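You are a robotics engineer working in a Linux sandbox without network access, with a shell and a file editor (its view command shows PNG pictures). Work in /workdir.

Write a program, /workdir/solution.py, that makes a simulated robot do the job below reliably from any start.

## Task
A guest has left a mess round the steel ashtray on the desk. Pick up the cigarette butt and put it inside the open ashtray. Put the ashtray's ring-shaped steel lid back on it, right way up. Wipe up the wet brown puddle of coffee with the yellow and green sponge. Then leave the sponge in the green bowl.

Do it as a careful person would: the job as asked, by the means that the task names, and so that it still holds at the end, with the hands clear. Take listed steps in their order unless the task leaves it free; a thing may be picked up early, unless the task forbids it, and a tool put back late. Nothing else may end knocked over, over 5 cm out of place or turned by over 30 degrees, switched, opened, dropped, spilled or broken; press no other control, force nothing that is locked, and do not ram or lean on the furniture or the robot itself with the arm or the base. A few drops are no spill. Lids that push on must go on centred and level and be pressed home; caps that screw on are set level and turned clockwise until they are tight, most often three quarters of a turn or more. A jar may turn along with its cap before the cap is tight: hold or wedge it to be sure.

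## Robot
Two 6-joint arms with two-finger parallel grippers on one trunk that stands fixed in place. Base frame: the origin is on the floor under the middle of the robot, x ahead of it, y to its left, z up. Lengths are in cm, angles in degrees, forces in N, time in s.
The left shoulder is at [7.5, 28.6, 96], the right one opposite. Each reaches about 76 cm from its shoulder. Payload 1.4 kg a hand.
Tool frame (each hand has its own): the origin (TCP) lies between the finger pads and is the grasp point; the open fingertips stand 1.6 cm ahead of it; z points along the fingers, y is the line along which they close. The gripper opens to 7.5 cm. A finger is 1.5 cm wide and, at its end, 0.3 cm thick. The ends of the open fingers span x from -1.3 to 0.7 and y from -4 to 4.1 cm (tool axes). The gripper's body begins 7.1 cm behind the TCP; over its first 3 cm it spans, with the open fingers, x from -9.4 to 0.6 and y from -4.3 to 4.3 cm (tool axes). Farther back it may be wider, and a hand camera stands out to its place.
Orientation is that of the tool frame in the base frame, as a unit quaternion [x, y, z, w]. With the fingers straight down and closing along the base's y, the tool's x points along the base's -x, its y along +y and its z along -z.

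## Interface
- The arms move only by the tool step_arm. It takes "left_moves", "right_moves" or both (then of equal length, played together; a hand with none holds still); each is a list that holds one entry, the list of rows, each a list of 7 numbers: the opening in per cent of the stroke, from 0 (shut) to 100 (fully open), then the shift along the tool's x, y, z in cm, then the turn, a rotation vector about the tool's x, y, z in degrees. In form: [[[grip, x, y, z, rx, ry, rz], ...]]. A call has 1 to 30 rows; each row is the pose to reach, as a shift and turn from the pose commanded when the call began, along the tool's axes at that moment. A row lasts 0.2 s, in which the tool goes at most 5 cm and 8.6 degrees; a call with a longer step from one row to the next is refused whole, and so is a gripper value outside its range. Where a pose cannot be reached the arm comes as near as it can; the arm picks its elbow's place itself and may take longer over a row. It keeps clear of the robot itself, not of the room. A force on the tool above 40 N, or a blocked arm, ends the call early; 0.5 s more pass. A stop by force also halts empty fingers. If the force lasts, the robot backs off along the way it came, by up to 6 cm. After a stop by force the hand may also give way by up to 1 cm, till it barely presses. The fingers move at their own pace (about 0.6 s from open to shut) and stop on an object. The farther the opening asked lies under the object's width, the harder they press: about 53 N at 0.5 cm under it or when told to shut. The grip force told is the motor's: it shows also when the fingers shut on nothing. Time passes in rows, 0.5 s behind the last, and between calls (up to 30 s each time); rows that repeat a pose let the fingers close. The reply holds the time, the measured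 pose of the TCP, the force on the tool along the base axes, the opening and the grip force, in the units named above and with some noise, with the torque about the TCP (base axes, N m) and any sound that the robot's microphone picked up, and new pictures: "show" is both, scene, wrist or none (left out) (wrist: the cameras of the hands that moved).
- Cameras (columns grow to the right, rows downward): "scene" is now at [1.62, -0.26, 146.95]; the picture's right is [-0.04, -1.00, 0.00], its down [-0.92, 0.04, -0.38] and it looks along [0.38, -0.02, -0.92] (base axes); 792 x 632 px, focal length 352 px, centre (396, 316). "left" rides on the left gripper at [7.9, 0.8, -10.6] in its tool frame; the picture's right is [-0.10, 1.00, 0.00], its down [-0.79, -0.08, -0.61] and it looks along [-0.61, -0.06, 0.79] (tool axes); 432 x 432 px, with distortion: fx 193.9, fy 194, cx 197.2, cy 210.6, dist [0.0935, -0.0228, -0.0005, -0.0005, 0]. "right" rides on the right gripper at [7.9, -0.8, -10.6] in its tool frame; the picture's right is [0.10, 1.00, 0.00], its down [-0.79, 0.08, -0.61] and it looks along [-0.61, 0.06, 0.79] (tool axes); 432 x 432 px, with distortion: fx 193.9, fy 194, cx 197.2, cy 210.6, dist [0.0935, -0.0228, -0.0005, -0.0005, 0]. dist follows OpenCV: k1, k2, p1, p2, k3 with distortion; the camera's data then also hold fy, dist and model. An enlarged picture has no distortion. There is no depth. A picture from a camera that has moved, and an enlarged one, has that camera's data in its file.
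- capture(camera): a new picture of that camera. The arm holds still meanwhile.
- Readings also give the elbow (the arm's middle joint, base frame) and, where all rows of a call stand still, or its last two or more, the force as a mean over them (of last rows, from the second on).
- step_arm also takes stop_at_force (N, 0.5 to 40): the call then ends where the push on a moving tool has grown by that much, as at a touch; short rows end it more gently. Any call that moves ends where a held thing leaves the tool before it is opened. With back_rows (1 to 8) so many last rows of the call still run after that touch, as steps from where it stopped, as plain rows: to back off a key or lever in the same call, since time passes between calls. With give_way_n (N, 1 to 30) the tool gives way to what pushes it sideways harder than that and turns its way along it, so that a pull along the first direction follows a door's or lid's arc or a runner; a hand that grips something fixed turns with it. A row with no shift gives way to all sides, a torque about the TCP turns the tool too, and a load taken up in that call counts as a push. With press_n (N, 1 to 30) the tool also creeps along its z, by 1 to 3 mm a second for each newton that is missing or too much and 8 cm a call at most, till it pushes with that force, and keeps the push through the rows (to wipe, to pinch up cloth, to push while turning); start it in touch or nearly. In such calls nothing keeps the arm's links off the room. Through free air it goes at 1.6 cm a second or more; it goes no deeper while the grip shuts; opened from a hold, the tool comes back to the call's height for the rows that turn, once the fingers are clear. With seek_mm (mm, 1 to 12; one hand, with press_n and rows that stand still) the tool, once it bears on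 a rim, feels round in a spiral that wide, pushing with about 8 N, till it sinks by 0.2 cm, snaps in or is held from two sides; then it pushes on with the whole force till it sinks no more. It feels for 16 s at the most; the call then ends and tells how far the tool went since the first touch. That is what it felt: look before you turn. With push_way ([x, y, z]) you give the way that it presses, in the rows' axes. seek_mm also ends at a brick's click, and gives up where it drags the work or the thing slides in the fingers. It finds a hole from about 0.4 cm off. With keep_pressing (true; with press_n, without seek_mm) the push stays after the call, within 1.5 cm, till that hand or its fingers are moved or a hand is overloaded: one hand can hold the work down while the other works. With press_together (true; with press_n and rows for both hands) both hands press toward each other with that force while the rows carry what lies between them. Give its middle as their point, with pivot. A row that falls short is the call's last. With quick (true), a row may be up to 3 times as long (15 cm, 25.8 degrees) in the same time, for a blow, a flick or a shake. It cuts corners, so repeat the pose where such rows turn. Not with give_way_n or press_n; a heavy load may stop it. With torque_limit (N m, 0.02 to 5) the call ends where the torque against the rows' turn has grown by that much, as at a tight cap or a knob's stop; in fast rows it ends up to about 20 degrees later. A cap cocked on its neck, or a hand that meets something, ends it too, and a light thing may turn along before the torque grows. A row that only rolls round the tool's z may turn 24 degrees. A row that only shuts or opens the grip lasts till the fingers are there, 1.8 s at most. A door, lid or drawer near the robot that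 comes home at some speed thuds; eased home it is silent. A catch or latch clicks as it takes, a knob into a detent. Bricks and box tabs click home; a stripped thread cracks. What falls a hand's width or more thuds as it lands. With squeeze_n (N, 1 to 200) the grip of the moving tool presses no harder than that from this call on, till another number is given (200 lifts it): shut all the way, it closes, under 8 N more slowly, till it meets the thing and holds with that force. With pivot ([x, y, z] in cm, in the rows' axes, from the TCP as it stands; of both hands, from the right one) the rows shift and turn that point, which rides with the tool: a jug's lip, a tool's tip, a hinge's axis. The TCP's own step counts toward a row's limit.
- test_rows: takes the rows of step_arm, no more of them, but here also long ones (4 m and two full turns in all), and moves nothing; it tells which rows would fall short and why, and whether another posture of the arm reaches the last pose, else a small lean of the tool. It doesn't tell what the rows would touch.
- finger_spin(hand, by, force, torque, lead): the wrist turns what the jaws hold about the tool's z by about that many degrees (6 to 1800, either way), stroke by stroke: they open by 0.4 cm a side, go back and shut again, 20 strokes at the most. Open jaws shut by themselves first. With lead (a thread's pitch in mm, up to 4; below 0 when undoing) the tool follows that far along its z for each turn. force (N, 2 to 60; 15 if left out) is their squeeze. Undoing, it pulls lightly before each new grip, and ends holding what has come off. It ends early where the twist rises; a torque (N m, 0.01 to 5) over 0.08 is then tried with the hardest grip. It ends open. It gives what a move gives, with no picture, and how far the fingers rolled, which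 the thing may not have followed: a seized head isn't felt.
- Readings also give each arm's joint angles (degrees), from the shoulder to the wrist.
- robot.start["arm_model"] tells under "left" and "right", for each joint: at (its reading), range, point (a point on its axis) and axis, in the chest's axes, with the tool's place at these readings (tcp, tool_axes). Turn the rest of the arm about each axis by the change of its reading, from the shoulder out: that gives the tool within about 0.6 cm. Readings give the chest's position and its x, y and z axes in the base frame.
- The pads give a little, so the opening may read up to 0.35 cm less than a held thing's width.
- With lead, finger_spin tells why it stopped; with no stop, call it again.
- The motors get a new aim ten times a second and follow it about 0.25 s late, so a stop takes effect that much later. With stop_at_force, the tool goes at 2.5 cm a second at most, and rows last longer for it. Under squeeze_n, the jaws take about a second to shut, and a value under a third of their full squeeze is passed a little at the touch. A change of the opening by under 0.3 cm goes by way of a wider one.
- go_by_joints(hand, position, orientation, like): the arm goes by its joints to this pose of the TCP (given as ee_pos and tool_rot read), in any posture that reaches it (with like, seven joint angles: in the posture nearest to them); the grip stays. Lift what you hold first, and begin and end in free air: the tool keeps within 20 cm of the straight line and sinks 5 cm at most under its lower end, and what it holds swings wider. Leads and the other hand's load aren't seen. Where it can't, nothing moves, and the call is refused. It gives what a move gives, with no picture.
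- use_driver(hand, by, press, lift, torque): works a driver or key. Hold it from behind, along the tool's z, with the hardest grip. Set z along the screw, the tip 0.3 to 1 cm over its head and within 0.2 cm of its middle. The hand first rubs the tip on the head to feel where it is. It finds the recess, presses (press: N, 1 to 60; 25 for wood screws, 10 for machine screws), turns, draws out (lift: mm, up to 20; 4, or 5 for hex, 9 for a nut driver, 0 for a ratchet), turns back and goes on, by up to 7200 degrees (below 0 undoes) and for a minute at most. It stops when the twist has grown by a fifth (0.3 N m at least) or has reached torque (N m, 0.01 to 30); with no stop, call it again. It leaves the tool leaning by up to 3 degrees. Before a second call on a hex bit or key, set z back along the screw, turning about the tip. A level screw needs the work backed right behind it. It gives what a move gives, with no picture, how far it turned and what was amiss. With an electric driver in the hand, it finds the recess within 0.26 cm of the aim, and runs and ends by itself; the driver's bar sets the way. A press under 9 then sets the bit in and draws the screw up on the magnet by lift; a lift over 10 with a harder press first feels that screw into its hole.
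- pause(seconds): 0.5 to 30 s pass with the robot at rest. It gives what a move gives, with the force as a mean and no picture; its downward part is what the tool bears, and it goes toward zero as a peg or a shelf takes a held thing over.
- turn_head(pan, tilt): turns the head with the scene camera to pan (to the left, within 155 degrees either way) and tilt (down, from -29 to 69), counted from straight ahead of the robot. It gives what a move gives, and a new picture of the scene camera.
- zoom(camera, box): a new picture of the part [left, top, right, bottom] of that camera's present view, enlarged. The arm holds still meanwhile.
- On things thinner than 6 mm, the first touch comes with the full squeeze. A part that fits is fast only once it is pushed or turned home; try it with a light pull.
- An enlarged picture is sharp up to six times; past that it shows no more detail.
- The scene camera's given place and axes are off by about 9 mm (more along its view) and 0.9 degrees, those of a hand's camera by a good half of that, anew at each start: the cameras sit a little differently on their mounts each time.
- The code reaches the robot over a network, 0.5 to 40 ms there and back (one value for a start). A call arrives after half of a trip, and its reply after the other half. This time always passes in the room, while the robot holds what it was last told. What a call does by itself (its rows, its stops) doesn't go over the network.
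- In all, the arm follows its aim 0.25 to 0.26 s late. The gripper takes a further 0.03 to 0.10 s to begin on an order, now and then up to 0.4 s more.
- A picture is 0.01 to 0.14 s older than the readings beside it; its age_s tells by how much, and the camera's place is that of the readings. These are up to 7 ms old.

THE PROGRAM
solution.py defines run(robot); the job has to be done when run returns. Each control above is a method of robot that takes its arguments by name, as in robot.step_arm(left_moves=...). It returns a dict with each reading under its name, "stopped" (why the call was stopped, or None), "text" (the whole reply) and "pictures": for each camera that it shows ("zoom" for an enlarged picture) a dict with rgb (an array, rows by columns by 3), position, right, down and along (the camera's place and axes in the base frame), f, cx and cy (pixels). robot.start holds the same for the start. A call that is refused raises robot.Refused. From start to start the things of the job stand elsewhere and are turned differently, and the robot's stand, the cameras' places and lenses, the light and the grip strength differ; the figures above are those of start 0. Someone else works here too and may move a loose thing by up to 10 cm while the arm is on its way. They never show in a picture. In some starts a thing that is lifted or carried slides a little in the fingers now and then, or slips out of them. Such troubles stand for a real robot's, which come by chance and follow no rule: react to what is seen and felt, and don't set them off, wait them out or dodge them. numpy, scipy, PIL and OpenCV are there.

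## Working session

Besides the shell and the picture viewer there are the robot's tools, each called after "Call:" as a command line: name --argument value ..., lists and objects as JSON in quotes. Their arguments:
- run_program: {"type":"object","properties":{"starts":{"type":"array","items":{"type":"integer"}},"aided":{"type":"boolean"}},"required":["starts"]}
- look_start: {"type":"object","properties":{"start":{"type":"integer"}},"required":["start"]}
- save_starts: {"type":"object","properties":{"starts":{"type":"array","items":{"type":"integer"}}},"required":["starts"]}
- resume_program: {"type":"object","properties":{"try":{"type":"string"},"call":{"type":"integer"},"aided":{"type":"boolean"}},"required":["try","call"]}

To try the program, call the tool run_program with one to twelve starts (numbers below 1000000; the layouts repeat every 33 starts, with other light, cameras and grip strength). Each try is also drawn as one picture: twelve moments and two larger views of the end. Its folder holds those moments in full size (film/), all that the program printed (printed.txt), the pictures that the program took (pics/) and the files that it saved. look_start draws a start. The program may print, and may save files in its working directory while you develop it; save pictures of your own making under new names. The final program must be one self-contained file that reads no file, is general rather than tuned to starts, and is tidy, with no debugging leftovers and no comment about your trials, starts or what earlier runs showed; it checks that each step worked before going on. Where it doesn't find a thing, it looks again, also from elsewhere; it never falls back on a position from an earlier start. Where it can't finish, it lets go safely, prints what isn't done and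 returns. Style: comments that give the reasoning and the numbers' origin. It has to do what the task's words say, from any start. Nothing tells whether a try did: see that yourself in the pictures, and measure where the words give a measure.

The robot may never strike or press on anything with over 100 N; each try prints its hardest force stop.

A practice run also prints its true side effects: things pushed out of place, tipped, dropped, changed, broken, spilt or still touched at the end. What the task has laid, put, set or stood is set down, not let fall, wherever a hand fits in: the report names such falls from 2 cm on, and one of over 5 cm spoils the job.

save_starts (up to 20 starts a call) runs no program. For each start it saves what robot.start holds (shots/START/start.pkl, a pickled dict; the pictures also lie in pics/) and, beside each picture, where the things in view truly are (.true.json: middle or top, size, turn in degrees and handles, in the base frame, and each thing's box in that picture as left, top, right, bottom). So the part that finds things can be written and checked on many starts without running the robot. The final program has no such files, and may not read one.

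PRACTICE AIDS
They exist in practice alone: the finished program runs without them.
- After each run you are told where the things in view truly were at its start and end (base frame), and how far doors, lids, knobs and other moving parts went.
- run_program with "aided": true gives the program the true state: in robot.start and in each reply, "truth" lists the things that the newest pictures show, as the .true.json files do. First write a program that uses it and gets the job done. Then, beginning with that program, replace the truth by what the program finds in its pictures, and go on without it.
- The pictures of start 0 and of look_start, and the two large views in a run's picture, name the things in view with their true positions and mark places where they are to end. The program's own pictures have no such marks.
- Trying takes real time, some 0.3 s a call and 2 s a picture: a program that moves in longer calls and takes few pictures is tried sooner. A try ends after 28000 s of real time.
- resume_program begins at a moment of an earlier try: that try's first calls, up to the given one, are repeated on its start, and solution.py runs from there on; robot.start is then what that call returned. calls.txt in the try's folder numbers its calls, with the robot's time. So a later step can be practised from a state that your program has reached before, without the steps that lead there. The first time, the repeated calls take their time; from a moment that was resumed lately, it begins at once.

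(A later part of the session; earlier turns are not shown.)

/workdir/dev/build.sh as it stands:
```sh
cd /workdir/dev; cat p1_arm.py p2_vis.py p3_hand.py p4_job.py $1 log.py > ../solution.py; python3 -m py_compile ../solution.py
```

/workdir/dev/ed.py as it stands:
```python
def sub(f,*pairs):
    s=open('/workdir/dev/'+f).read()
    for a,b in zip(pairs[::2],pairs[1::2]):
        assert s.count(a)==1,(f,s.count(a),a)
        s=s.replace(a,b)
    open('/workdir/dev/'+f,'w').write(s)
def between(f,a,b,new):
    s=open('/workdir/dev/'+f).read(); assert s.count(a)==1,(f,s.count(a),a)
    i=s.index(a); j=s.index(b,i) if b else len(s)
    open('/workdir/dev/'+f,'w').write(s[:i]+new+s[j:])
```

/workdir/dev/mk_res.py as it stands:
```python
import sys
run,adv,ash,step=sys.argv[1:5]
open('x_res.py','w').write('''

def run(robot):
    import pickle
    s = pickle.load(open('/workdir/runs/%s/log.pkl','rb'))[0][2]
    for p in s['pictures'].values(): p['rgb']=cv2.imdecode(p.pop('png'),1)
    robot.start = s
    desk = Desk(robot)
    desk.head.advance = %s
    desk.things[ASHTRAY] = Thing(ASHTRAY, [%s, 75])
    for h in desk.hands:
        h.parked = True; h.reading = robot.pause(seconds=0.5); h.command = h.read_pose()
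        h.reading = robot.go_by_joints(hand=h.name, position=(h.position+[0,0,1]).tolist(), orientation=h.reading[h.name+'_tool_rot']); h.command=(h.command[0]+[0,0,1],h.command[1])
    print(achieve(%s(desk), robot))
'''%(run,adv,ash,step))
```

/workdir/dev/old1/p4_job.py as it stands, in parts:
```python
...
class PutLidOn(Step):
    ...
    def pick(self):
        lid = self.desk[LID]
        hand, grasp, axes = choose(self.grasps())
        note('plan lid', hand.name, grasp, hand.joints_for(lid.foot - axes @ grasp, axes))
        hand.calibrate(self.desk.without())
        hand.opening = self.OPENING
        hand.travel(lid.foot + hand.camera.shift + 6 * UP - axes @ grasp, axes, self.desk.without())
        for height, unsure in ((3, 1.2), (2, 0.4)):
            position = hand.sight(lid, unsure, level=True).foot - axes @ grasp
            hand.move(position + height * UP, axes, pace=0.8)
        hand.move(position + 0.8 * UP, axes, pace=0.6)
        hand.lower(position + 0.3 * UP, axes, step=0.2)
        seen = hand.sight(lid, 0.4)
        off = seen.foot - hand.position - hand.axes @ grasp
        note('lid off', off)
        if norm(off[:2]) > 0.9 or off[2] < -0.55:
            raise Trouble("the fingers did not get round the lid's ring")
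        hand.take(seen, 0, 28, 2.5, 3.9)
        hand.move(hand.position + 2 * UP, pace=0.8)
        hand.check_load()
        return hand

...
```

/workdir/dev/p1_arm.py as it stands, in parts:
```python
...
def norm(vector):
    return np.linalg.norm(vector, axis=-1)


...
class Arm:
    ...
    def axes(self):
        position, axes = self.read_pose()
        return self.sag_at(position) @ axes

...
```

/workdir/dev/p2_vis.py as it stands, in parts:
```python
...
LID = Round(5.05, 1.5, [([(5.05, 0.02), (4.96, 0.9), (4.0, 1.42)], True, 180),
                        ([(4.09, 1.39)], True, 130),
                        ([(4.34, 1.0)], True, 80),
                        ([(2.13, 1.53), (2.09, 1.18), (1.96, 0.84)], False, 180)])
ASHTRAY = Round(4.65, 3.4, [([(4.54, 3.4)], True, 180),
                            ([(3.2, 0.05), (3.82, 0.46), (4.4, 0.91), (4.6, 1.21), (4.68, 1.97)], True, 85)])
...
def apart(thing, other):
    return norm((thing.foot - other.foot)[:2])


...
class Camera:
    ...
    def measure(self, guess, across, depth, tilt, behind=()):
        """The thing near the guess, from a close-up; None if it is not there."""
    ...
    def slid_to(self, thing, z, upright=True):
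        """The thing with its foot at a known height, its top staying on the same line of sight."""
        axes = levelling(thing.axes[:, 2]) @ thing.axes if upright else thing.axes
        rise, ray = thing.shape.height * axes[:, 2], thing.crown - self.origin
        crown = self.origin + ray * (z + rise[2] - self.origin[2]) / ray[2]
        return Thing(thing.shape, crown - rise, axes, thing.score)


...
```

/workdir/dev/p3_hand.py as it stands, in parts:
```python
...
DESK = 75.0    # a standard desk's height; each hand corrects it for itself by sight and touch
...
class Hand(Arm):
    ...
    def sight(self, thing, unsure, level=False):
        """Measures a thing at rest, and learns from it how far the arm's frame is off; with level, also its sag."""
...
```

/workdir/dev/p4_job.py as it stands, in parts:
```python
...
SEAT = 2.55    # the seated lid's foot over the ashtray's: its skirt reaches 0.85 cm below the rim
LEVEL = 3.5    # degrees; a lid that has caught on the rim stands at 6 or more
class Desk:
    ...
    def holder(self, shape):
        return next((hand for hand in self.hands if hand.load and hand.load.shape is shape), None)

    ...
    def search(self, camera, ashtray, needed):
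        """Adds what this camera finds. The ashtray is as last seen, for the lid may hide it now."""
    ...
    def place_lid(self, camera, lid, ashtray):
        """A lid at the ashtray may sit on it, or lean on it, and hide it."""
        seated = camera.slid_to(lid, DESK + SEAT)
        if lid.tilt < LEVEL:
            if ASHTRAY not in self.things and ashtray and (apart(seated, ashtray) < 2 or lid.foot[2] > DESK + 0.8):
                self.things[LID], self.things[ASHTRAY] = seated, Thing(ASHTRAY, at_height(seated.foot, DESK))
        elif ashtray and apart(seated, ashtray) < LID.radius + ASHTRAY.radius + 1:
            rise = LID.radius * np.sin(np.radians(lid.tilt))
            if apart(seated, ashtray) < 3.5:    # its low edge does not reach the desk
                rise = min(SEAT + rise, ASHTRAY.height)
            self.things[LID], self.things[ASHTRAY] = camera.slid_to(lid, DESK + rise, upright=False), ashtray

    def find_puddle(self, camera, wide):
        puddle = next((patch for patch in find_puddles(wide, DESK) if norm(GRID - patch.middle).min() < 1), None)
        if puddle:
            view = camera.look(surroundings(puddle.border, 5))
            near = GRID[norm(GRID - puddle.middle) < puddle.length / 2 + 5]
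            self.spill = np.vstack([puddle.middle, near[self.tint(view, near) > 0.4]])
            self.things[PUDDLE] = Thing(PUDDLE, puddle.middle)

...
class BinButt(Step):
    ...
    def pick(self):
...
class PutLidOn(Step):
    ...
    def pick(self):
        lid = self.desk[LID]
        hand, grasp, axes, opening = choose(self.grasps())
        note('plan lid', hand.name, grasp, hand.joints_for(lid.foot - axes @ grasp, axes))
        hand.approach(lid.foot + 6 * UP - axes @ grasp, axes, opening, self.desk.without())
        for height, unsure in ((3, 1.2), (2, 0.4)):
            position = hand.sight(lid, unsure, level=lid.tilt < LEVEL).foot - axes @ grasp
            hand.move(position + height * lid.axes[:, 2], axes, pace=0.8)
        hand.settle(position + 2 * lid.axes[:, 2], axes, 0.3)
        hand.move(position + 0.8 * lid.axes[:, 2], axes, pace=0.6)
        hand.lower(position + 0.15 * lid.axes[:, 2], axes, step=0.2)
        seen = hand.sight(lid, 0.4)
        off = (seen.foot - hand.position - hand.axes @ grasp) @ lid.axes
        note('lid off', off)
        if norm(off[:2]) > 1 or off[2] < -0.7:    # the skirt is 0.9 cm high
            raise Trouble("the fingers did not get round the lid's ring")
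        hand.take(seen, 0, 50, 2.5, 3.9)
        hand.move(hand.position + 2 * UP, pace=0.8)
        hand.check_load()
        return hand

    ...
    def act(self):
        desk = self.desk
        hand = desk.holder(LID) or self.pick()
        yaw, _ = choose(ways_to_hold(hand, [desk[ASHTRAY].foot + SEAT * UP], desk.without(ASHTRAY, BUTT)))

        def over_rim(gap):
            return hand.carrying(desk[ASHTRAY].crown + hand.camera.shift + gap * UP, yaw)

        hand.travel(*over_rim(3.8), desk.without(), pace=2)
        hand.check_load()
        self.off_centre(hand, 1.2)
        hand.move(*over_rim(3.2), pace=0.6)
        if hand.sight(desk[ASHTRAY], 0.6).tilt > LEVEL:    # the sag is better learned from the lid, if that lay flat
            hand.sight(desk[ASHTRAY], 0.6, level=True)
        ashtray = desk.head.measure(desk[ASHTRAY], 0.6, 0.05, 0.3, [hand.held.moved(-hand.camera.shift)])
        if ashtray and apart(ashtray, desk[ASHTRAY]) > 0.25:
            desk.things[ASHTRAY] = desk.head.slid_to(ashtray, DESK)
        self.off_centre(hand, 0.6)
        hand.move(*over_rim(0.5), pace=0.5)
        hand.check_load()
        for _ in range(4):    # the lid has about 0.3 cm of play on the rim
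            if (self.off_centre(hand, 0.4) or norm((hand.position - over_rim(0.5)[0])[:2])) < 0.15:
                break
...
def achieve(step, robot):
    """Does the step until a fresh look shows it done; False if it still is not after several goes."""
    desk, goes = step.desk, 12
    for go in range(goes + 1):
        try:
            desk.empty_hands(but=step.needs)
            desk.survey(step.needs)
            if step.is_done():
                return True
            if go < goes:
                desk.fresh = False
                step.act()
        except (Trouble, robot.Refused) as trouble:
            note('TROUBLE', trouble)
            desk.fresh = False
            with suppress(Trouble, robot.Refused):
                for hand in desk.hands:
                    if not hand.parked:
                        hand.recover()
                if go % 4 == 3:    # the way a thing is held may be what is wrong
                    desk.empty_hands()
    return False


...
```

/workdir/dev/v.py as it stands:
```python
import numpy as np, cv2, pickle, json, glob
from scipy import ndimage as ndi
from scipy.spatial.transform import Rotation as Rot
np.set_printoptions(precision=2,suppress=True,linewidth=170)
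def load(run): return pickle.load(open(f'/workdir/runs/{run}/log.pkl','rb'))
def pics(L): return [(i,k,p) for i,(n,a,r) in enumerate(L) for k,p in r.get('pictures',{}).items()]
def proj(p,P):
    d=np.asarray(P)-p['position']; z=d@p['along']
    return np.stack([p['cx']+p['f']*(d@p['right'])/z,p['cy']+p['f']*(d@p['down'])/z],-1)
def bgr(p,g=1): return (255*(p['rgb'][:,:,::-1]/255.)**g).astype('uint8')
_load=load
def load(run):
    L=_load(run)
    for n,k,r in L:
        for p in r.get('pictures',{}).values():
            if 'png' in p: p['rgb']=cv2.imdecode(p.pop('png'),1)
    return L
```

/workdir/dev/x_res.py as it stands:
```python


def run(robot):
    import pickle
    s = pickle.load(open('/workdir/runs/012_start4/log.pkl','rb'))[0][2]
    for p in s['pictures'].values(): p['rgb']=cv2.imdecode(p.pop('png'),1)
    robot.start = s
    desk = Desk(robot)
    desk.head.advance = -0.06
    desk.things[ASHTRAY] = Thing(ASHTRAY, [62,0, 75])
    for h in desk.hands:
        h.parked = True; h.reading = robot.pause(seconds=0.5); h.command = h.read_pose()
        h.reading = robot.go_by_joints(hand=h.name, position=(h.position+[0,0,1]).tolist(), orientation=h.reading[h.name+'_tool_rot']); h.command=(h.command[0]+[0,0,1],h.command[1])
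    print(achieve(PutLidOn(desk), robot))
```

View /workdir/runs/018_start11/film.png

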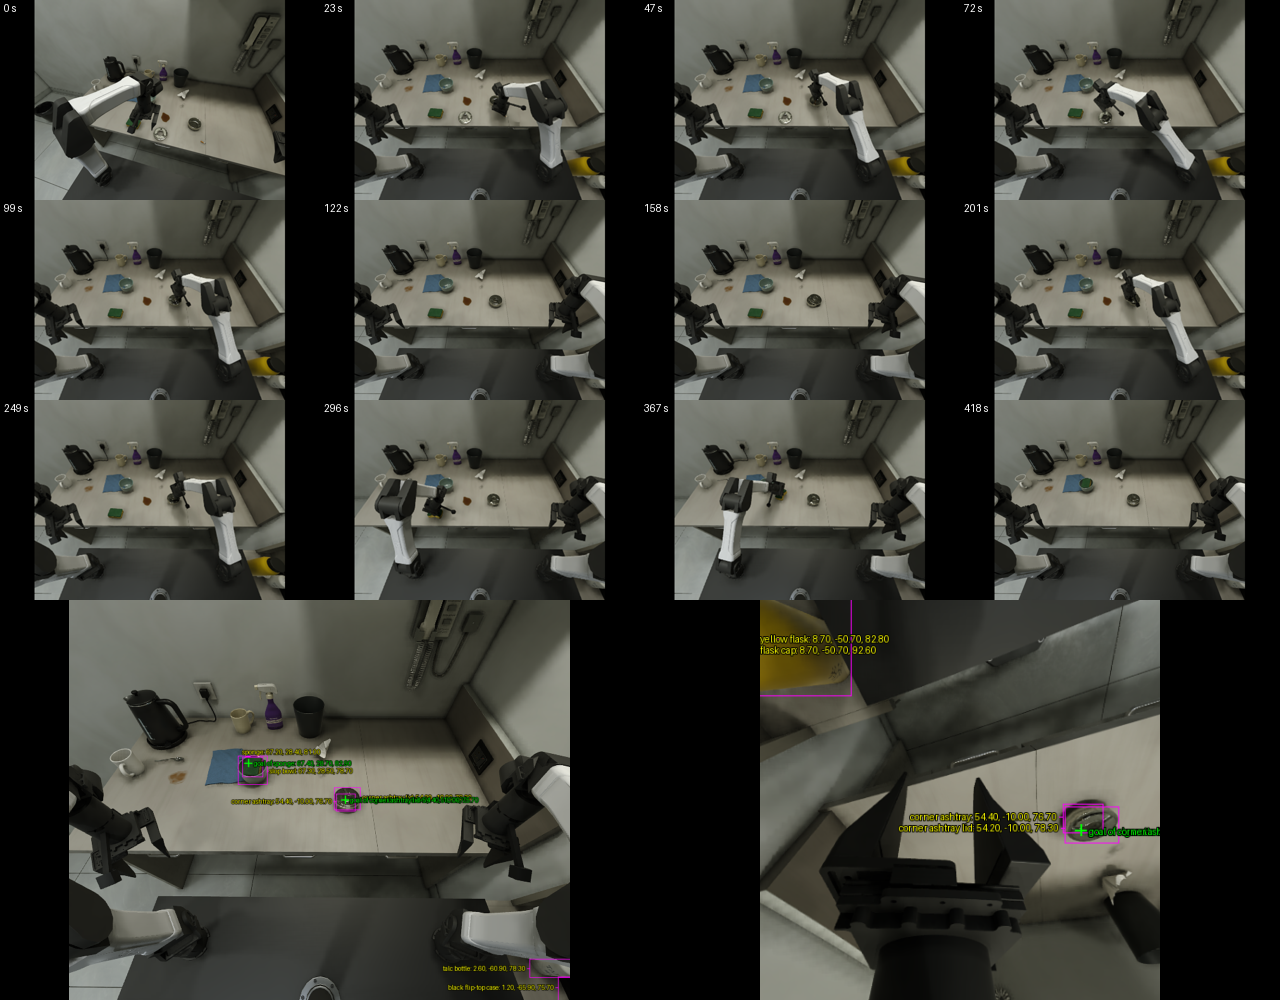

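```bash
cd /workdir/dev; awk '$1>=56 && $1<=205' ../runs/018_start11/notes.txt | grep -v 'lower\|butt?\|tip\|bowl\|sponge' | cut -c1-190
```

```text
56 lid on? [-13.02  22.92   0.  ] 0.0
56 cost -1.79
56 plan lid right [0.45 3.5  1.6 ] [46.95 59.72 63.71 37.91  0.53 -0.31]
58   fit 14 lid hand [40.17 11.55 74.97] n [-2.68 -1.55] d [-0.06  0.42  0.04] s 0.67 true [39.6, 11.2, 75.7] 0
58 sight [39.8  11.34 75.02] shift [0.79 0.68 0.02] sag [ 0.5  -1.37 -0.02]
60   fit 15 lid hand [39.88 11.39 75.11] n [-0.01  0.17] d [0.08 0.05 0.09] s 0.6 true [39.6, 11.2, 75.7] 0
60 sight [39.88 11.4  75.12] shift [0.87 0.74 0.12] sag [ 0.62 -1.49 -0.02]
67   fit 16 lid hand [39.86 11.27 75.07] n [-0.4  -0.17] d [-0.02 -0.13 -0.05] s 0.56 true [39.6, 11.2, 75.7] 0
67 sight [39.86 11.27 75.07] shift [0.84 0.6  0.07] sag [ 0.62 -1.49 -0.02]
67 lid off [-0.02 -0.09 -0.13]
68 take 3.19 [42.3   8.99 76.83] [-0.12  0.13  2.81]
70   fit 17 lid hand [40.06 11.48 76.27] n [ 1.6  -0.39] d [0.46 0.45 0.  ] s 0.62 true [39.7, 11.3, 76.9] 1
70 load [0.09 3.29 1.89] [-0.4  -0.02 -0.92] 3.19
70 cost 0.0
73   fit 18 lid hand [ 52.5 -11.7  82. ] n [ 2.58 -1.03] d [-0.05  0.06  0.14] s 0.6 true [52.2, -11.7, 83.1] 3
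73 load [0.05 3.36 1.75] [-0.42 -0.06 -0.91] 3.17
74   fit 19 lid head [ 51.6  -12.33  82.05] n [ 2.99 -0.89] d [-0.07 -0.02  0.12] s 0.6 true [52.2, -11.7, 83.1] 3
74 offset [-0.28 -0.11  6.93] was [-0.38 -0.05  6.93]
76   fit 20 ashtray hand [ 53.07 -11.68  74.15] n [2.9  3.55] d [ 0.23 -0.06 -0.93] s 0.61 true [52.9, -11.6, 76.7] 0
76 sight [ 53.07 -11.68  74.15] shift [ 1.2   0.79 -0.86] sag [ 0.62 -1.49 -0.02]
77   fit 21 ashtray hand [ 53.16 -11.77  73.84] n [3.89 6.58] d [-0.09 -0.3  -0.3 ] s 0.59 true [52.9, -11.6, 76.7] 0
77 sight [ 53.75 -10.76  74.32] shift [ 1.71  1.5  -0.68] sag [ 5.75 -7.19 -0.06]
78   fit 22 ashtray head [ 52.   -12.2   74.98] n [ 0.23 -0.4 ] d [-0.04  0.06 -0.02] s 0.64 true [52.9, -11.6, 76.7] 0
79   fit 23 lid head [ 51.   -12.38  82.45] n [-3.56 -4.09] d [0.03 0.85 0.44] s 0.43 true [52.3, -12.1, 82.0] 1
81   fit 24 lid hand [ 53.78 -10.76  78.2 ] n [ 0.4  -0.15] d [ 0.09  0.06 -0.04] s 0.59 true [53.3, -11.1, 78.9] 7
81 load [-0.03  3.38  1.83] [-0.43 -0.06 -0.9 ] 3.17
82   fit 25 lid head [ 52.32 -11.58  78.92] n [-0.06  1.46] d [0.26 0.67 0.03] s 0.46 true [53.3, -11.1, 78.9] 7
82 offset [0.3  0.71 3.88] was [0.03 0.01 3.88]
88   fit 26 lid head [ 51.89 -12.06  79.11] n [-0.68  1.25] d [-0.14  0.17  0.23] s 0.44 true [53.0, -11.7, 78.9] 7
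89 down [0.03 0.05 1.17] [0.43 0.42 6.33]
90 down [0.14 0.16 1.04] [-1.36 -0.33  6.68]
98   fit 28 lid head [ 52.79 -12.37  77.14] n [3.05 4.16] d [-1.51  0.18  2.14] s 0.68 true [53.0, -11.5, 78.8] 6
99   fit 29 ashtray head [40.03 30.28 78.93] n [ 0.42 -4.84] d [-2.37 -1.97  3.93] s 0.28 true [52.8, -11.8, 76.7] 0
100   fit 30 ashtray head [43.71 32.69 72.83] n [-2.8  -6.47] d [ 1.31  0.44 -2.17] s 0.32 true [52.8, -11.8, 76.7] 0
101 lid on? [0.14 0.04 3.  ] 5.17
101 cost 0.88
101 plan lid right [0.45 3.5  1.6 ] [20.13 54.1  66.89 44.59 -8.82 -0.58]
103   fit 32 lid hand [ 53.57 -10.75  78.19] n [ 0.98 -2.21] d [-0.06  0.68  0.87] s 0.61 true [53.0, -11.5, 78.8] 6
103 sight [ 53.57 -10.75  78.19] shift [1.33 1.31 0.19] sag [ 5.75 -7.19 -0.06]
105   fit 33 lid hand [ 53.48 -10.95  78.05] n [ 0.29 -1.39] d [-0.03 -0.03 -0.15] s 0.58 true [53.0, -11.5, 78.8] 6
105 sight [ 53.48 -10.95  78.05] shift [1.23 1.13 0.05] sag [ 5.75 -7.19 -0.06]
115   fit 34 lid hand [ 53.42 -11.38  78.02] n [ 0.44 -1.33] d [ 0.01 -0.28 -0.04] s 0.54 true [53.0, -11.5, 78.8] 6
115 sight [ 53.42 -11.38  78.02] shift [1.17 0.7  0.02] sag [ 5.75 -7.19 -0.06]
115 lid off [-0.07 -0.58 -0.29]
116 take 1.75 [ 54.41 -14.3   79.31] [-3.96 -1.47  0.94]
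116 TROUBLE the fingers did not get hold
124   fit 36 lid head [ 53.39 -12.    77.58] n [  4.14 -10.2 ] d [-1.61  0.55  2.58] s 0.61 true [53.8, -11.4, 78.8] 11
125   fit 37 lid head [41.78 30.8  76.16] n [6.84 0.54] d [-1.32 -0.75  1.16] s 0.19 true [53.8, -11.4, 78.8] 11
126   fit 38 lid head [ 53.27 -11.98  77.74] n [  4.28 -10.29] d [-1.73  0.57  2.74] s 0.67 true [53.8, -11.4, 78.8] 11
127   fit 39 ashtray head [40.65 30.61 77.66] n [-0.4  -2.94] d [-1.75 -0.94  2.66] s 0.28 true [53.0, -9.4, 76.7] 0
128   fit 40 ashtray head [41.23 30.9  77.66] n [-11.8   -5.37] d [-1.17 -0.65  2.66] s 0.32 true [53.0, -9.4, 76.7] 0
129 lid on? [0.75 0.4  3.4 ] 11.22
129 cost 0.58
129 plan lid right [ 0.45 -3.5   1.6 ] [22.88 53.14 66.52 44.13  5.42  0.67]
131   fit 42 lid hand [54.61 -9.93 77.71] n [  2.5  -16.95] d [ 0.65  1.23 -0.7 ] s 0.66 true [53.8, -11.4, 78.8] 11
131 sight [54.61 -9.93 77.71] shift [ 1.77  1.75 -0.73] sag [ 5.75 -7.19 -0.06]
133   fit 43 lid hand [ 54.45 -10.43  77.52] n [  2.56 -17.48] d [-0.11 -0.32 -0.15] s 0.59 true [53.8, -11.4, 78.8] 11
133 sight [ 54.45 -10.43  77.52] shift [ 1.61  1.24 -0.92] sag [ 5.75 -7.19 -0.06]
141   fit 44 lid hand [ 54.54 -10.68  77.55] n [  3.37 -15.79] d [ 0.13 -0.06  0.07] s 0.54 true [54.1, -11.2, 78.8] 11
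141 sight [ 54.54 -10.68  77.55] shift [ 1.72  1.04 -0.88] sag [ 5.75 -7.19 -0.06]
141 lid off [ 0.06 -0.01  0.39]
142 take 3.38 [52.86 -7.8  79.4 ] [-2.63 -1.53  1.05]
144   fit 45 lid hand [ 54.38 -10.39  78.91] n [ 4.53 -8.48] d [0.12 0.45 0.13] s 0.57 true [54.0, -10.8, 80.0] 7
144 load [-0.11 -3.23  1.27] [-0.39  0.03 -0.92] 3.38
144 cost 0.0
147   fit 46 lid hand [ 53.61 -11.25  80.71] n [0.73 0.5 ] d [0.04 0.03 0.02] s 0.59 true [53.1, -11.4, 81.8] 8
147 load [-0.16 -3.22  1.27] [-0.4   0.03 -0.92] 3.38
148   fit 47 lid head [ 52.04 -11.77  81.66] n [1.32 0.88] d [0.15 0.52 0.07] s 0.31 true [53.1, -11.4, 81.8] 8
150   fit 48 ashtray hand [54.5  -9.69 73.97] n [ 1.63 -5.65] d [ 0.73  1.53 -0.15] s 0.59 true [53.7, -10.5, 76.7] 0
150 sight [54.5  -9.69 73.97] shift [ 2.55  2.24 -1.05] sag [ 5.75 -7.19 -0.06]
151   fit 49 ashtray hand [54.39 -9.73 74.16] n [ 1.22 -5.74] d [-0.2   0.3   0.21] s 0.61 true [53.7, -10.5, 76.7] 0
151 sight [ 54.55 -10.45  74.37] shift [ 2.51  1.81 -0.63] sag [ 0.03 -5.86  0.23]
152   fit 50 ashtray head [ 52.63 -11.12  75.22] n [ 0.51 -0.25] d [0.59 1.15 0.22] s 0.51 true [53.7, -10.5, 76.7] 0
153   fit 51 lid head [ 51.71 -12.03  81.23] n [-0.73  6.16] d [ 0.54  1.21 -0.01] s 0.27 true [53.1, -11.4, 81.4] 8
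155   fit 52 lid hand [55.4  -9.25 78.26] n [-0.6  -0.34] d [-0.02 -0.03 -0.02] s 0.56 true [54.8, -9.2, 79.2] 4
155 load [-0.13 -3.24  1.28] [-0.39  0.03 -0.92] 3.38
156   fit 53 lid head [53.44 -9.93 78.85] n [ 0.53 -0.99] d [ 0.55  1.12 -0.04] s 0.22 true [54.8, -9.2, 79.2] 4
157 down [0.53 0.19 1.17] [-7.4  -3.22  3.31]
158 down [0.57 0.23 1.1 ] [-1.78 -0.56  5.93]
166   fit 55 lid head [ 54.16 -10.27  77.76] n [7.75 8.41] d [-2.24  0.18  2.76] s 0.63 true [54.7, -9.5, 78.8] 12
167   fit 56 ashtray head [40.04 30.03 79.17] n [-1.52 -1.21] d [-2.36 -1.52  4.17] s 0.28 true [53.8, -10.6, 76.7] 0
168   fit 57 ashtray head [41.37 31.21 77.14] n [-10.48  -7.17] d [-1.03 -0.34  2.14] s 0.32 true [53.8, -10.6, 76.7] 0
169 lid on? [0.88 0.99 3.4 ] 11.51
169 cost -0.17
169 plan lid right [0.45 3.5  1.6 ] [ 25.04  54.27  65.74  46.38 -23.23  29.18]
171   fit 59 lid hand [55.33 -9.6  78.04] n [4.68 7.78] d [-0.87 -1.24  0.27] s 0.63 true [54.7, -9.5, 78.8] 12
171 sight [55.33 -9.6  78.04] shift [ 1.55  0.55 -0.35] sag [ 0.03 -5.86  0.23]
173   fit 60 lid hand [55.23 -9.83 78.1 ] n [4.35 8.25] d [-0.01 -0.21  0.05] s 0.63 true [54.7, -9.5, 78.8] 12
173 sight [55.23 -9.83 78.1 ] shift [ 1.45  0.34 -0.29] sag [ 0.03 -5.86  0.23]
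177   fit 61 lid hand [55.04 -9.78 78.08] n [3.88 8.54] d [-0.11  0.05 -0.04] s 0.53 true [54.7, -9.5, 78.8] 12
177 sight [55.04 -9.78 78.08] shift [ 1.24  0.4  -0.31] sag [ 0.03 -5.86  0.23]
177 lid off [-0.04 -0.12  0.75]
178 take 3.35 [ 54.01 -12.87  79.52] [-2.7  -1.18 -0.04]
180   fit 62 lid hand [54.89 -9.97 79.31] n [4.39 4.87] d [ 0.12 -0.12 -0.08] s 0.51 true [54.4, -9.7, 80.1] 10
180 load [-0.08  3.35  1.11] [-0.51 -0.09 -0.85] 3.35
180 cost 0.0
183   fit 63 lid hand [ 53.79 -10.72  81.26] n [0.53 0.48] d [-0.07  0.03  0.02] s 0.52 true [53.3, -10.7, 82.3] 6
183 load [-0.05  3.4   1.06] [-0.51 -0.09 -0.85] 3.35
184   fit 64 lid head [ 52.72 -11.35  81.74] n [-0.01  0.15] d [ 0.17 -0.22  0.17] s 0.46 true [53.3, -10.7, 82.3] 6
184 offset [ 0.03 -0.21  6.57] was [-0.26  0.04  6.57]
186   fit 65 ashtray hand [ 54.78 -10.06  74.07] n [-0.64  3.41] d [ 1.    0.44 -0.62] s 0.59 true [53.9, -10.1, 76.7] 0
186 sight [ 54.78 -10.06  74.07] shift [ 1.93  1.3  -0.94] sag [ 0.03 -5.86  0.23]
187   fit 66 ashtray head [ 52.99 -10.71  75.06] n [ 0.28 -0.32] d [0.18 0.45 0.06] s 0.62 true [53.9, -10.1, 76.7] 0
188   fit 67 lid head [ 52.11 -11.25  81.84] n [0.44 0.19] d [0.48 0.63 0.11] s 0.45 true [53.1, -10.8, 81.9] 6
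188 offset [-0.85 -0.52  6.73] was [-1.42 -1.14  6.73]
190   fit 68 lid hand [ 54.53 -10.04  78.44] n [0.04 0.07] d [-0.07 -0.07  0.02] s 0.53 true [54.2, -10.3, 79.5] 4
190 load [0.02 3.36 1.  ] [-0.52 -0.09 -0.85] 3.35
191   fit 69 lid head [ 53.37 -10.9   78.84] n [4.31 1.19] d [ 0.21 -0.16 -0.54] s 0.45 true [54.2, -10.3, 79.5] 4
191 offset [ 0.03 -0.04  4.38] was [0.12 0.   4.38]
192 down [0.28 0.04 0.77] [ 0.53 -0.07  3.87]
193 down [0.62 0.16 0.69] [-3.2  -1.14  4.21]
201   fit 71 lid head [ 54.02 -10.82  76.85] n [-0.65 -0.76] d [-1.33  0.33  1.85] s 0.7 true [54.2, -10.0, 78.3] 0
202   fit 72 ashtray head [39.67 30.05 79.08] n [ 5.16 -0.7 ] d [-2.73 -1.5   4.08] s 0.29 true [54.4, -10.0, 76.7] 0
203   fit 73 ashtray head [41.49 31.02 76.93] n [-10.76  -3.53] d [-0.91 -0.53  1.93] s 0.3 true [54.4, -10.0, 76.7] 0
204 lid on? [0.   0.   2.55] 0.0
```

```bash
cd /workdir/dev; cat lib.py; cat > b4.py <<'E'
from lib import *
import re
for run in sorted(os.listdir('../runs')):
    if run[:3] not in sys.argv[1:]: continue
    try: N=open('../runs/%s/notes.txt'%run).read()
    except Exception: continue
    for m in re.finditer(r'^(\d+) lid off .*\n(\d+) take',N,re.M):
        rest=N[m.end():]; nxt=re.search(r'^(\d+) (down.*\n.*|STOP|TROUBLE)',rest,re.M)
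        part=rest[:nxt.start()]
        if not nxt[2].startswith('down'): continue
        out=[]
        for f in re.finditer(r'fit (\d+) (\w+) (\w+) \[.*?\] n \[(.*?)\] d \[(.*?)\] s (\S+) true \[.*?\] (\S+)',part):
            if f[2]=='lid' and f[3]=='head' or f[2]=='ashtray' and f[3]=='hand':
                out.append('%s%s %.1f/%s(%s)'%(f[2][0].upper(),f[1],norm(np.array(f[4].split(),float)),f[7],f[6][1:]))
        print(run[:3],run[9:],' '.join(out),'|',nxt[2].split('\n')[1].split('down')[1].split(']')[0])
E
python3 b4.py 011 012 014 018
```

```text
import builtins
builtins.note=lambda *a:None
builtins.show=lambda *a:None
import os
src=''.join(open('/workdir/dev/'+f).read() for f in ('p1_arm.py','p2_vis.py','p3_hand.py','p4_job.py') if os.path.exists('/workdir/dev/'+f))
exec(compile(src+'\nrun=None\n'+open('/workdir/dev/log.py').read(),'sol','exec'))
from v import load,pics,bgr
from mont import mont
import pickle,glob,sys
SH={'corner ashtray lid':LID,'corner ashtray':ASHTRAY,'slop bowl':BOWL,'sponge':SPONGE,'cigarette butt':BUTT}
def viewof(p,white=None): return View(p,*Camera.given_pose(p),np.zeros(2,np.float32) if white is None else white)
def loud(): builtins.note=lambda *a:print(*[round(float(x),2) if isinstance(x,(float,np.floating)) else x for x in a])
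def fitsof(run):
    """(index, record, view, guess, result) for every fit of a run"""
    L=load(run); F=pickle.load(open('/workdir/runs/%s/fits.pkl'%run,'rb')); P={i:p for i,k,p in pics(L) if k=='zoom'}
    for n,f in enumerate(F):
        p=P[f['call']]
        v=View(p,f['origin'],f['axes'],f['white']); v.hidden=cv2.imdecode(f['hidden'],0)
        s=SH[f['name']]
        yield n,f,v,Thing(s,*f['guess']),Thing(s,*f['result'])
011 0 L26 0.8/0(.64) A27 1.7/0(.68) L29 1.5/0(.64) L31 1.7/0(.64) L32 1.6/0(.64) |  [ 0.08 -0.1   0.25
011 1 L19 1.7/1(.58) A20 1.7/0(.66) L22 1.1/1(.58) L24 1.8/1(.58) L25 1.1/0(.59) |  [0.1  0.09 0.08
011 12 L19 0.5/1(.65) A20 1.5/0(.7) L22 1.1/1(.66) L24 1.0/1(.65) |  [ 0.18  0.08 -0.09
011 3 L26 0.6/1(.6) A27 1.5/0(.62) L29 1.1/1(.57) L31 1.2/1(.55) |  [ 0.07  0.02 -0.01
011 5 L24 0.7/0(.63) A25 1.5/0(.67) L27 0.9/1(.61) L29 0.9/1(.61) L30 0.9/1(.6) |  [0.07 0.07 0.03
011 6 L19 1.1/1(.65) A20 1.4/0(.66) L22 1.2/1(.61) L24 1.8/1(.66) L25 1.8/1(.64) L26 2.1/1(.65) |  [ 0.07 -0.04 -0.08
012 10 L19 1.8/0(.66) A20 1.5/0(.72) L22 1.4/1(.61) L24 1.4/1(.64) L25 0.5/1(.62) L26 1.2/0(.63) |  [0.07 0.12 0.62
012 11 L23 0.7/0(.64) A24 3.0/0(.62) L26 0.8/0(.64) L28 1.0/0(.66) |  [-0.02  0.04  0.36
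012 2 L19 4.2/4(.65) A20 2.3/0(.61) L22 1.9/2(.61) L24 2.2/1(.57) |  [0.14 0.04 0.28
012 4 L20 20.4/1(.29) A21 1.1/0(.56) L23 2.7/21(.31) L26 2.5/23(.01) L27 2.1/22(.19) |  [-0.11 -0.15 -0.7 
012 7 L24 0.7/0(.65) A25 2.1/0(.74) L27 0.6/0(.65) L29 1.0/0(.68) L30 1.0/0(.66) |  [ 0.01  0.11 -0.13
012 8 L19 2.2/1(.66) A20 2.1/0(.64) L22 1.6/1(.61) L24 0.8/0(.59) |  [0.04 0.04 0.08
012 9 L40 0.7/0(.6) A41 0.4/0(.64) L43 0.5/0(.59) L45 0.7/1(.58) L46 1.0/1(.61) |  [ 0.02  0.02 -0.16
014 13 L26 0.6/0(.57) A27 1.7/0(.56) L29 1.2/1(.55) L31 1.5/1(.54) L32 1.2/1(.56) |  [ 0.01  0.   -0.11
014 14 L26 0.3/0(.6) A27 3.0/0(.59) L29 0.7/0(.61) L31 1.4/0(.57) |  [0.05 0.03 0.01
014 15 L19 2.7/1(.63) A20 1.4/0(.64) L22 2.2/0(.6) L24 2.2/1(.62) L25 2.9/1(.6) |  [0.17 0.05 0.06
014 4 L19 1.2/1(.55) A20 0.4/0(.62) L22 0.6/1(.56) L24 0.5/1(.54) |  [ 0.09 -0.04 -0.05
014 9 L73 1.1/1(.59) A74 1.4/0(.68) L76 1.2/1(.57) L78 1.6/1(.61) L79 1.5/1(.61) |  [ 0.05  0.02 -0.09
018 11 L19 3.1/3(.6) A20 4.6/0(.61) A21 7.6/0(.59) L23 5.4/1(.43) L25 1.5/7(.46) L26 1.4/7(.44) |  [0.14 0.16 1.04
018 11 L47 1.6/8(.31) A48 5.9/0(.59) A49 5.9/0(.61) L51 6.2/8(.27) L53 1.1/4(.22) |  [0.57 0.23 1.1 
018 11 L64 0.2/6(.46) A65 3.5/0(.59) L67 0.5/6(.45) L69 4.5/4(.45) |  [0.62 0.16 0.69
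018 13 L19 0.5/0(.61) A20 0.6/0(.6) L22 1.1/1(.6) L24 1.5/1(.58) L25 1.1/0(.58) |  [ 0.03 -0.03 -0.05
018 16 L19 0.6/1(.61) A20 2.1/0(.62) L22 1.0/1(.58) L24 1.5/0(.6) |  [ 0.2   0.13 -0.05
018 17 L26 0.9/1(.57) A27 1.1/0(.67) L29 1.4/1(.55) L31 1.9/1(.56) L32 1.6/1(.58) |  [ 0.15 -0.02 -0.06
018 18 L19 1.3/1(.65) A20 1.8/0(.67) L22 1.3/1(.65) L24 1.5/1(.62) |  [0.08 0.12 0.1 
018 19 L19 0.9/1(.64) A20 1.9/0(.64) L22 1.1/1(.63) L24 1.2/1(.63) |  [ 0.16  0.07 -0.03
018 9 L19 0.2/0(.6) A20 1.5/0(.64) L22 0.3/0(.58) L24 1.0/0(.58) L25 0.8/1(.54) L26 1.0/0(.56) |  [ 0.14 -0.05 -0.14
```

```bash
cd /workdir/dev; mkdir -p old2; cp p?_*.py old2/; cat > b5.py <<'E'
from lib import *
import re
for run in sorted(os.listdir('../runs')):
    if run[:3] not in sys.argv[1:]: continue
    try: N=open('../runs/%s/notes.txt'%run).read()
    except Exception: continue
    for m in re.finditer(r'^(\d+) lid on\? \[(.*?)\] (\S+)',N,re.M):
        f=re.findall(r'fit (\d+) lid head \[(.*?)\] n \[(.*?)\] d \[.*?\] s (\S+) true \[(.*?)\] (\S+)',N[:m.start()])
        a=re.findall(r'ashtray head .* true \[(.*?)\]',N[:m.start()])
        if f and float(f[-1][5])>2: print(run,m[1],'tilt',m[3],'true',f[-1][5],'rel',m[2],'true rel',np.round(np.array(f[-1][4].split(','),float)-np.array(a[-1].split(','),float)+[0,0,1.0],1),'fitz',f[-1][1].split()[2],'s',f[-1][3])
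E
python3 b5.py 012 014 015 016 017 018
```

```text
012_start4 110 tilt 26.01 true 26 rel -1.93 -4.23  2.21 true rel [-2.1 -4.6  2.2] fitz 76.42 s 0.68
012_start4 134 tilt 24.41 true 25 rel -1.85 -4.07  2.09 true rel [-2.4 -5.2  2.1] fitz 76.37 s 0.7
012_start4 159 tilt 25.04 true 25 rel -1.87 -4.04  2.14 true rel [-2.4 -5.2  2.1] fitz 76.49 s 0.71
012_start4 183 tilt 24.35 true 24 rel -1.79 -3.94  2.08 true rel [-2.4 -5.5  2.1] fitz 76.52 s 0.68
012_start4 207 tilt 24.34 true 25 rel -1.73 -3.75  2.08 true rel [-2.4 -5.3  2.1] fitz 76.3 s 0.7
012_start4 231 tilt 24.51 true 25 rel -1.71 -3.66  2.1  true rel [-2.4 -5.2  2.1] fitz 76.26 s 0.7
012_start4 255 tilt 24.85 true 24 rel -1.69 -3.56  2.12 true rel [-2.4 -5.4  2.1] fitz 76.53 s 0.72
014_start11 99 tilt 24.71 true 26 rel -4.28  1.3   2.11 true rel [-4.8  1.3  2.2] fitz 76.85 s 0.71
014_start11 121 tilt 24.39 true 26 rel -4.27  1.28  2.09 true rel [-4.8  1.3  2.2] fitz 76.96 s 0.7
014_start11 147 tilt 24.81 true 25 rel -4.24  1.18  2.12 true rel [-5.6  1.7  2.1] fitz 76.73 s 0.7
014_start11 174 tilt 25.48 true 26 rel -3.34  0.25  2.17 true rel [-5.1  0.9  2.1] fitz 76.92 s 0.7
014_start11 202 tilt 25.34 true 26 rel -2.99  0.85  3.4  true rel [-5.   1.5  2.1] fitz 76.77 s 0.7
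016_start11 13 tilt 24.33 true 26 rel -4.22  1.29  2.08 true rel [-4.8  1.3  2.2] fitz 76.85 s 0.71
016_start11 44 tilt 25.58 true 26 rel -3.09  1.05  2.18 true rel [-4.7  1.8  2.1] fitz 76.92 s 0.71
016_start11 69 tilt 24.67 true 26 rel -2.68  1.37  2.11 true rel [-4.6  2.1  2.2] fitz 76.98 s 0.73
016_start11 94 tilt 24.98 true 26 rel -2.46  1.87  2.13 true rel [-4.4  2.7  2.1] fitz 76.69 s 0.73
016_start11 122 tilt 26.02 true 26 rel -0.79  2.78  2.22 true rel [-3.3  4.1  2.1] fitz 76.75 s 0.71
016_start11 148 tilt 26.58 true 26 rel -0.56  2.86  2.26 true rel [-3.1  4.2  2.1] fitz 76.82 s 0.71
016_start11 178 tilt 25.98 true 26 rel -0.79  1.9   3.4  true rel [-3.   3.9  2.2] fitz 76.97 s 0.68Traceback (most recent call last):
  File "/workdir/dev/b5.py", line 10, in <module>
    if f and float(f[-1][5])>2: print(run,m[1],'tilt',m[3],'true',f[-1][5],'rel',m[2],'true rel',np.round(np.array(f[-1][4].split(','),float)-np.array(a[-1].split(','),float)+[0,0,1.0],1),'fitz',f[-1][1].split()[2],'s',f[-1][3])
                                                                                                                                                       ~^^^^
IndexError: list index out of range
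```

```bash
cd /workdir/dev; cat > /tmp/e.py <<'E'
import sys; sys.path.insert(0,'/workdir/dev')
from ed import *
between('p4_job.py','''        elif ashtray and apart(seated, ashtray) < LID.radius + ASHTRAY.radius + 1:''','''    def find_puddle(''','''        elif ashtray and apart(seated, ashtray) < LID.radius + ASHTRAY.radius + 1:
            # Tipped away from the ashtray by over 15 degrees, it reaches the desk; else it has caught on the rim.
            leans = lid.tilt > 15 and (seated.foot - ashtray.foot)[:2] @ lid.axes[:2, 2] > 0
            rise = LID.radius * np.sin(np.radians(lid.tilt)) if leans else SEAT + 0.5
            self.things[LID] = camera.slid_to(lid, DESK + rise, upright=False)
            peeping = leans and camera.measure(ashtray, 0.8, 0.05, 0.3, [self[LID]])
            self.things[ASHTRAY] = camera.slid_to(peeping, DESK) if peeping else ashtray

''')
sub('p4_job.py','hand.sight(lid, unsure, level=lid.tilt < LEVEL)','hand.sight(lid, unsure, level=True)',
'''        hand = desk.holder(LID) or self.pick()
        yaw, _ =''','''        hand = desk.holder(LID)
        if not hand:
            hand = self.pick()
            if apart(desk[LID], desk[ASHTRAY]) < LID.radius + ASHTRAY.radius - 1:
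                return    # it has hidden the ashtray, which therefore needs a fresh look first
        yaw, _ =''',
'''        if hand.sight(desk[ASHTRAY], 0.6).tilt > LEVEL:    # the sag is better learned from the lid, if that lay flat
            hand.sight(desk[ASHTRAY], 0.6, level=True)
''','''        hand.sight(desk[ASHTRAY], 0.6)
''',
'desk, goes = step.desk, 12','desk, goes = step.desk, 15',
'if go % 4 == 3:','if go % 5 == 4:')
E
python3 /tmp/e.py; python3 mk_res.py 014_start11 -1.39 52.0,-12.26 PutLidOn; sh build.sh x_res.py
```

```text
(no output)
```

Call:
resume_program --try "014_start11" --call 90 --aided true

```text
start 11: the program ran to its end; ended at 204 s after 67 calls; force stops 0; side effects: sponge was laid on the spill, not wiped over it; picture: runs/019_start11/film.png
truly, at the start (base frame, cm): cigarette butt middle [40.8, -18.2, 75.4], turned -110.0 degrees; corner ashtray middle [52.9, -11.6, 76.7], turned -120.0 degrees; corner ashtray lid middle [39.6, 11.2, 75.7], turned -117.0 degrees; sponge middle [42.1, 32.7, 76.6]; slop bowl middle [67.3, 28.5, 78.7], turned 158.0 degrees
truly, at the end (base frame, cm): corner ashtray middle [54.0, -12.1, 76.7], turned -119.0 degrees; corner ashtray lid middle [53.9, -12.0, 78.3], turned -116.0 degrees; sponge middle [42.1, 32.7, 76.6]; slop bowl middle [67.3, 28.5, 78.7], turned 158.0 degrees; flask cap middle [8.7, -50.7, 92.6], turned 180.0 degrees; yellow flask middle [8.7, -50.7, 82.8], turned 180.0 degrees
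truly, parts that move: black case lid turns from 0 (shut) to 120 (open) degrees: -0 at the start, -0 to -0 on the way, -0 at the end; right desk drawer slides from 0 (shut) to 290 (open) mm: 0 at the start, 0 to 0 on the way, 0 at the end; socket switch turns from -7 (shut) to 7 (open) degrees: -7 at the start, -7 to -7 on the way, -7 at the end; middle desk drawer slides from 0 (shut) to 290 (open) mm: 0 at the start, 0 to 0 on the way, 0 at the end
True
```

```bash
cd /workdir/dev; cat ../runs/019_start11/notes.txt | grep -v 'lower\|butt?\|tip\|bowl\|sponge' | cut -c1-170
```

```text
8   fit 1 lid head [ 47.67 -10.95  77.21] n [-18.6    5.48] d [0.02 0.2  2.21] s 0.49 true [48.1, -10.3, 77.9] 26
9   fit 2 lid head [41.91 31.57 76.99] n [4.88 2.63] d [ 0.56 -0.68  1.99] s 0.18 true [48.1, -10.3, 77.9] 26
10   fit 3 lid head [ 47.81 -11.    77.02] n [-19.88   7.62] d [0.16 0.15 2.02] s 0.7 true [48.1, -10.3, 77.9] 26
11   fit 4 ashtray head [42.71 32.   74.29] n [ 1.39 -4.53] d [ 0.31 -0.25 -0.71] s 0.32 true [52.9, -11.6, 76.7] 0
12   fit 5 ashtray head [42.6  32.19 73.67] n [ 7.44 -3.59] d [ 0.2  -0.06 -1.33] s 0.32 true [52.9, -11.6, 76.7] 0
14   fit 7 ashtray head [ 52.08 -12.31  75.06] n [-0.24 -0.01] d [ 0.08 -0.05  0.06] s 0.78 true [52.9, -11.6, 76.7] 0
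14 lid on? [-4.21  1.31  1.88] 21.81
14 cost 1.55
14 plan lid right [0.45 3.5  1.6 ] [ 26.24  34.32 110.85  -0.31 -10.91 -16.42]
19 mount right [ 0.43  0.06 -0.64 -0.01  0.03  0.25] [ 0.26 -0.79 -0.01 -0.2  -0.64  0.62  0.41  0.38]
21   fit 8 lid hand [ 48.59 -10.56  76.91] n [-22.2    8.61] d [0.7  0.46 0.04] s 0.61 true [48.1, -10.3, 77.9] 26
21 sight [ 48.23 -10.41  77.01] shift [0.33 0.61 0.13] sag [1.89 1.99 0.02]
23   fit 9 lid hand [ 48.46 -10.24  76.84] n [-20.56   7.27] d [ 0.23  0.17 -0.17] s 0.61 true [48.1, -10.3, 77.9] 26
23 sight [ 48.4  -10.27  76.83] shift [ 0.5   0.75 -0.05] sag [ 1.85  2.79 -0.11]
30   fit 10 lid hand [ 48.81 -10.32  76.83] n [-20.04   7.77] d [ 0.41 -0.05  0.  ] s 0.61 true [48.2, -10.2, 77.9] 26
30 sight [ 48.81 -10.32  76.83] shift [ 0.91  0.7  -0.05] sag [ 1.85  2.79 -0.11]
30 lid off [ 0.73 -0.16 -0.14]
31 take 3.29 [ 49.37 -12.8   79.24] [-0.69  0.11  1.8 ]
33   fit 11 lid hand [ 48.32 -10.08  78.33] n [-16.21   7.5 ] d [-0.29  0.26 -0.1 ] s 0.64 true [47.8, -10.1, 79.3] 22
33 load [0.12 3.39 1.74] [-0.38 -0.04 -0.92] 3.29
40   fit 13 ashtray head [ 52.74 -12.61  75.63] n [-0.42 -0.33] d [-0.51 -0.06  0.63] s 0.79 true [54.0, -12.1, 76.7] 0
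41 cost 0.0
44   fit 15 lid hand [ 53.91 -12.04  82.25] n [ 0.51 -0.51] d [0.02 0.01 0.02] s 0.64 true [53.7, -12.2, 83.3] 4
44 load [0.1  3.39 1.72] [-0.39 -0.05 -0.92] 3.28
45   fit 16 lid head [ 52.94 -12.79  82.6 ] n [-3.   -0.02] d [-0.06 -0.04  0.3 ] s 0.55 true [53.7, -12.2, 83.3] 4
45 offset [-0.06 -0.11  7.3 ] was [-0.16 -0.    7.3 ]
47   fit 17 ashtray hand [ 53.49 -12.19  74.78] n [3.49 2.41] d [-0.51 -0.24 -0.17] s 0.62 true [54.0, -12.1, 76.7] 0
47 sight [ 53.49 -12.19  74.78] shift [ 0.53  0.69 -0.23] sag [ 1.85  2.79 -0.11]
48   fit 18 ashtray head [ 53.07 -12.72  74.95] n [ 0.32 -0.1 ] d [-0.09  0.01 -0.05] s 0.64 true [54.0, -12.1, 76.7] 0
49   fit 19 lid head [ 52.74 -12.92  81.82] n [-3.16  0.48] d [-0.43 -0.06  0.12] s 0.52 true [53.5, -12.3, 82.5] 4
49 offset [-0.42 -0.19  6.71] was [ 0.01 -0.12  6.71]
51   fit 20 lid hand [ 53.86 -12.19  78.53] n [0.67 0.17] d [-0.03 -0.04  0.02] s 0.62 true [53.7, -12.3, 79.6] 4
51 load [0.13 3.37 1.68] [-0.39 -0.05 -0.92] 3.28
52   fit 21 lid head [ 52.96 -12.95  78.81] n [-2.43 -0.41] d [ 0.07 -0.    0.05] s 0.57 true [53.7, -12.3, 79.6] 4
52 offset [-0.23 -0.23  3.76] was [-0.27 -0.21  3.76]
54   fit 22 lid head [ 53.23 -12.61  79.  ] n [-2.78 -1.26] d [-0.02  0.08  0.07] s 0.59 true [54.0, -12.0, 79.7] 5
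54 offset [0.04 0.08 3.93] was [0.09 0.04 3.93]
55 down [-0.15 -0.02  0.31] [1.89 0.25 2.88]
56 down [-0.01  0.02  0.33] [-0.36  0.    4.13]
64   fit 24 lid head [ 53.71 -12.77  76.88] n [-0.39  0.24] d [-1.64  0.48  1.88] s 0.7 true [53.9, -12.0, 78.3] 0
65   fit 25 ashtray head [39.75 30.08 79.17] n [ 2.38 -0.81] d [-2.65 -2.17  4.17] s 0.29 true [54.0, -12.1, 76.7] 0
66   fit 26 ashtray head [41.84 32.04 76.05] n [  3.98 -13.55] d [-0.56 -0.21  1.05] s 0.31 true [54.0, -12.1, 76.7] 0
67 lid on? [0.   0.   2.55] 0.0
67 PRINT True
67 cpu 15.04
```

```bash
cd /workdir/dev; cat > /tmp/e.py <<'E'
import sys; sys.path.insert(0,'/workdir/dev')
from ed import *
sub('p4_job.py','''            # Tipped away from the ashtray by over 15''','''            lid = camera.measure(lid, 0.4, 1, 4) or lid
            # Tipped away from the ashtray by over 15''')
E
python3 /tmp/e.py; sh build.sh
```

```text
(no output)
```

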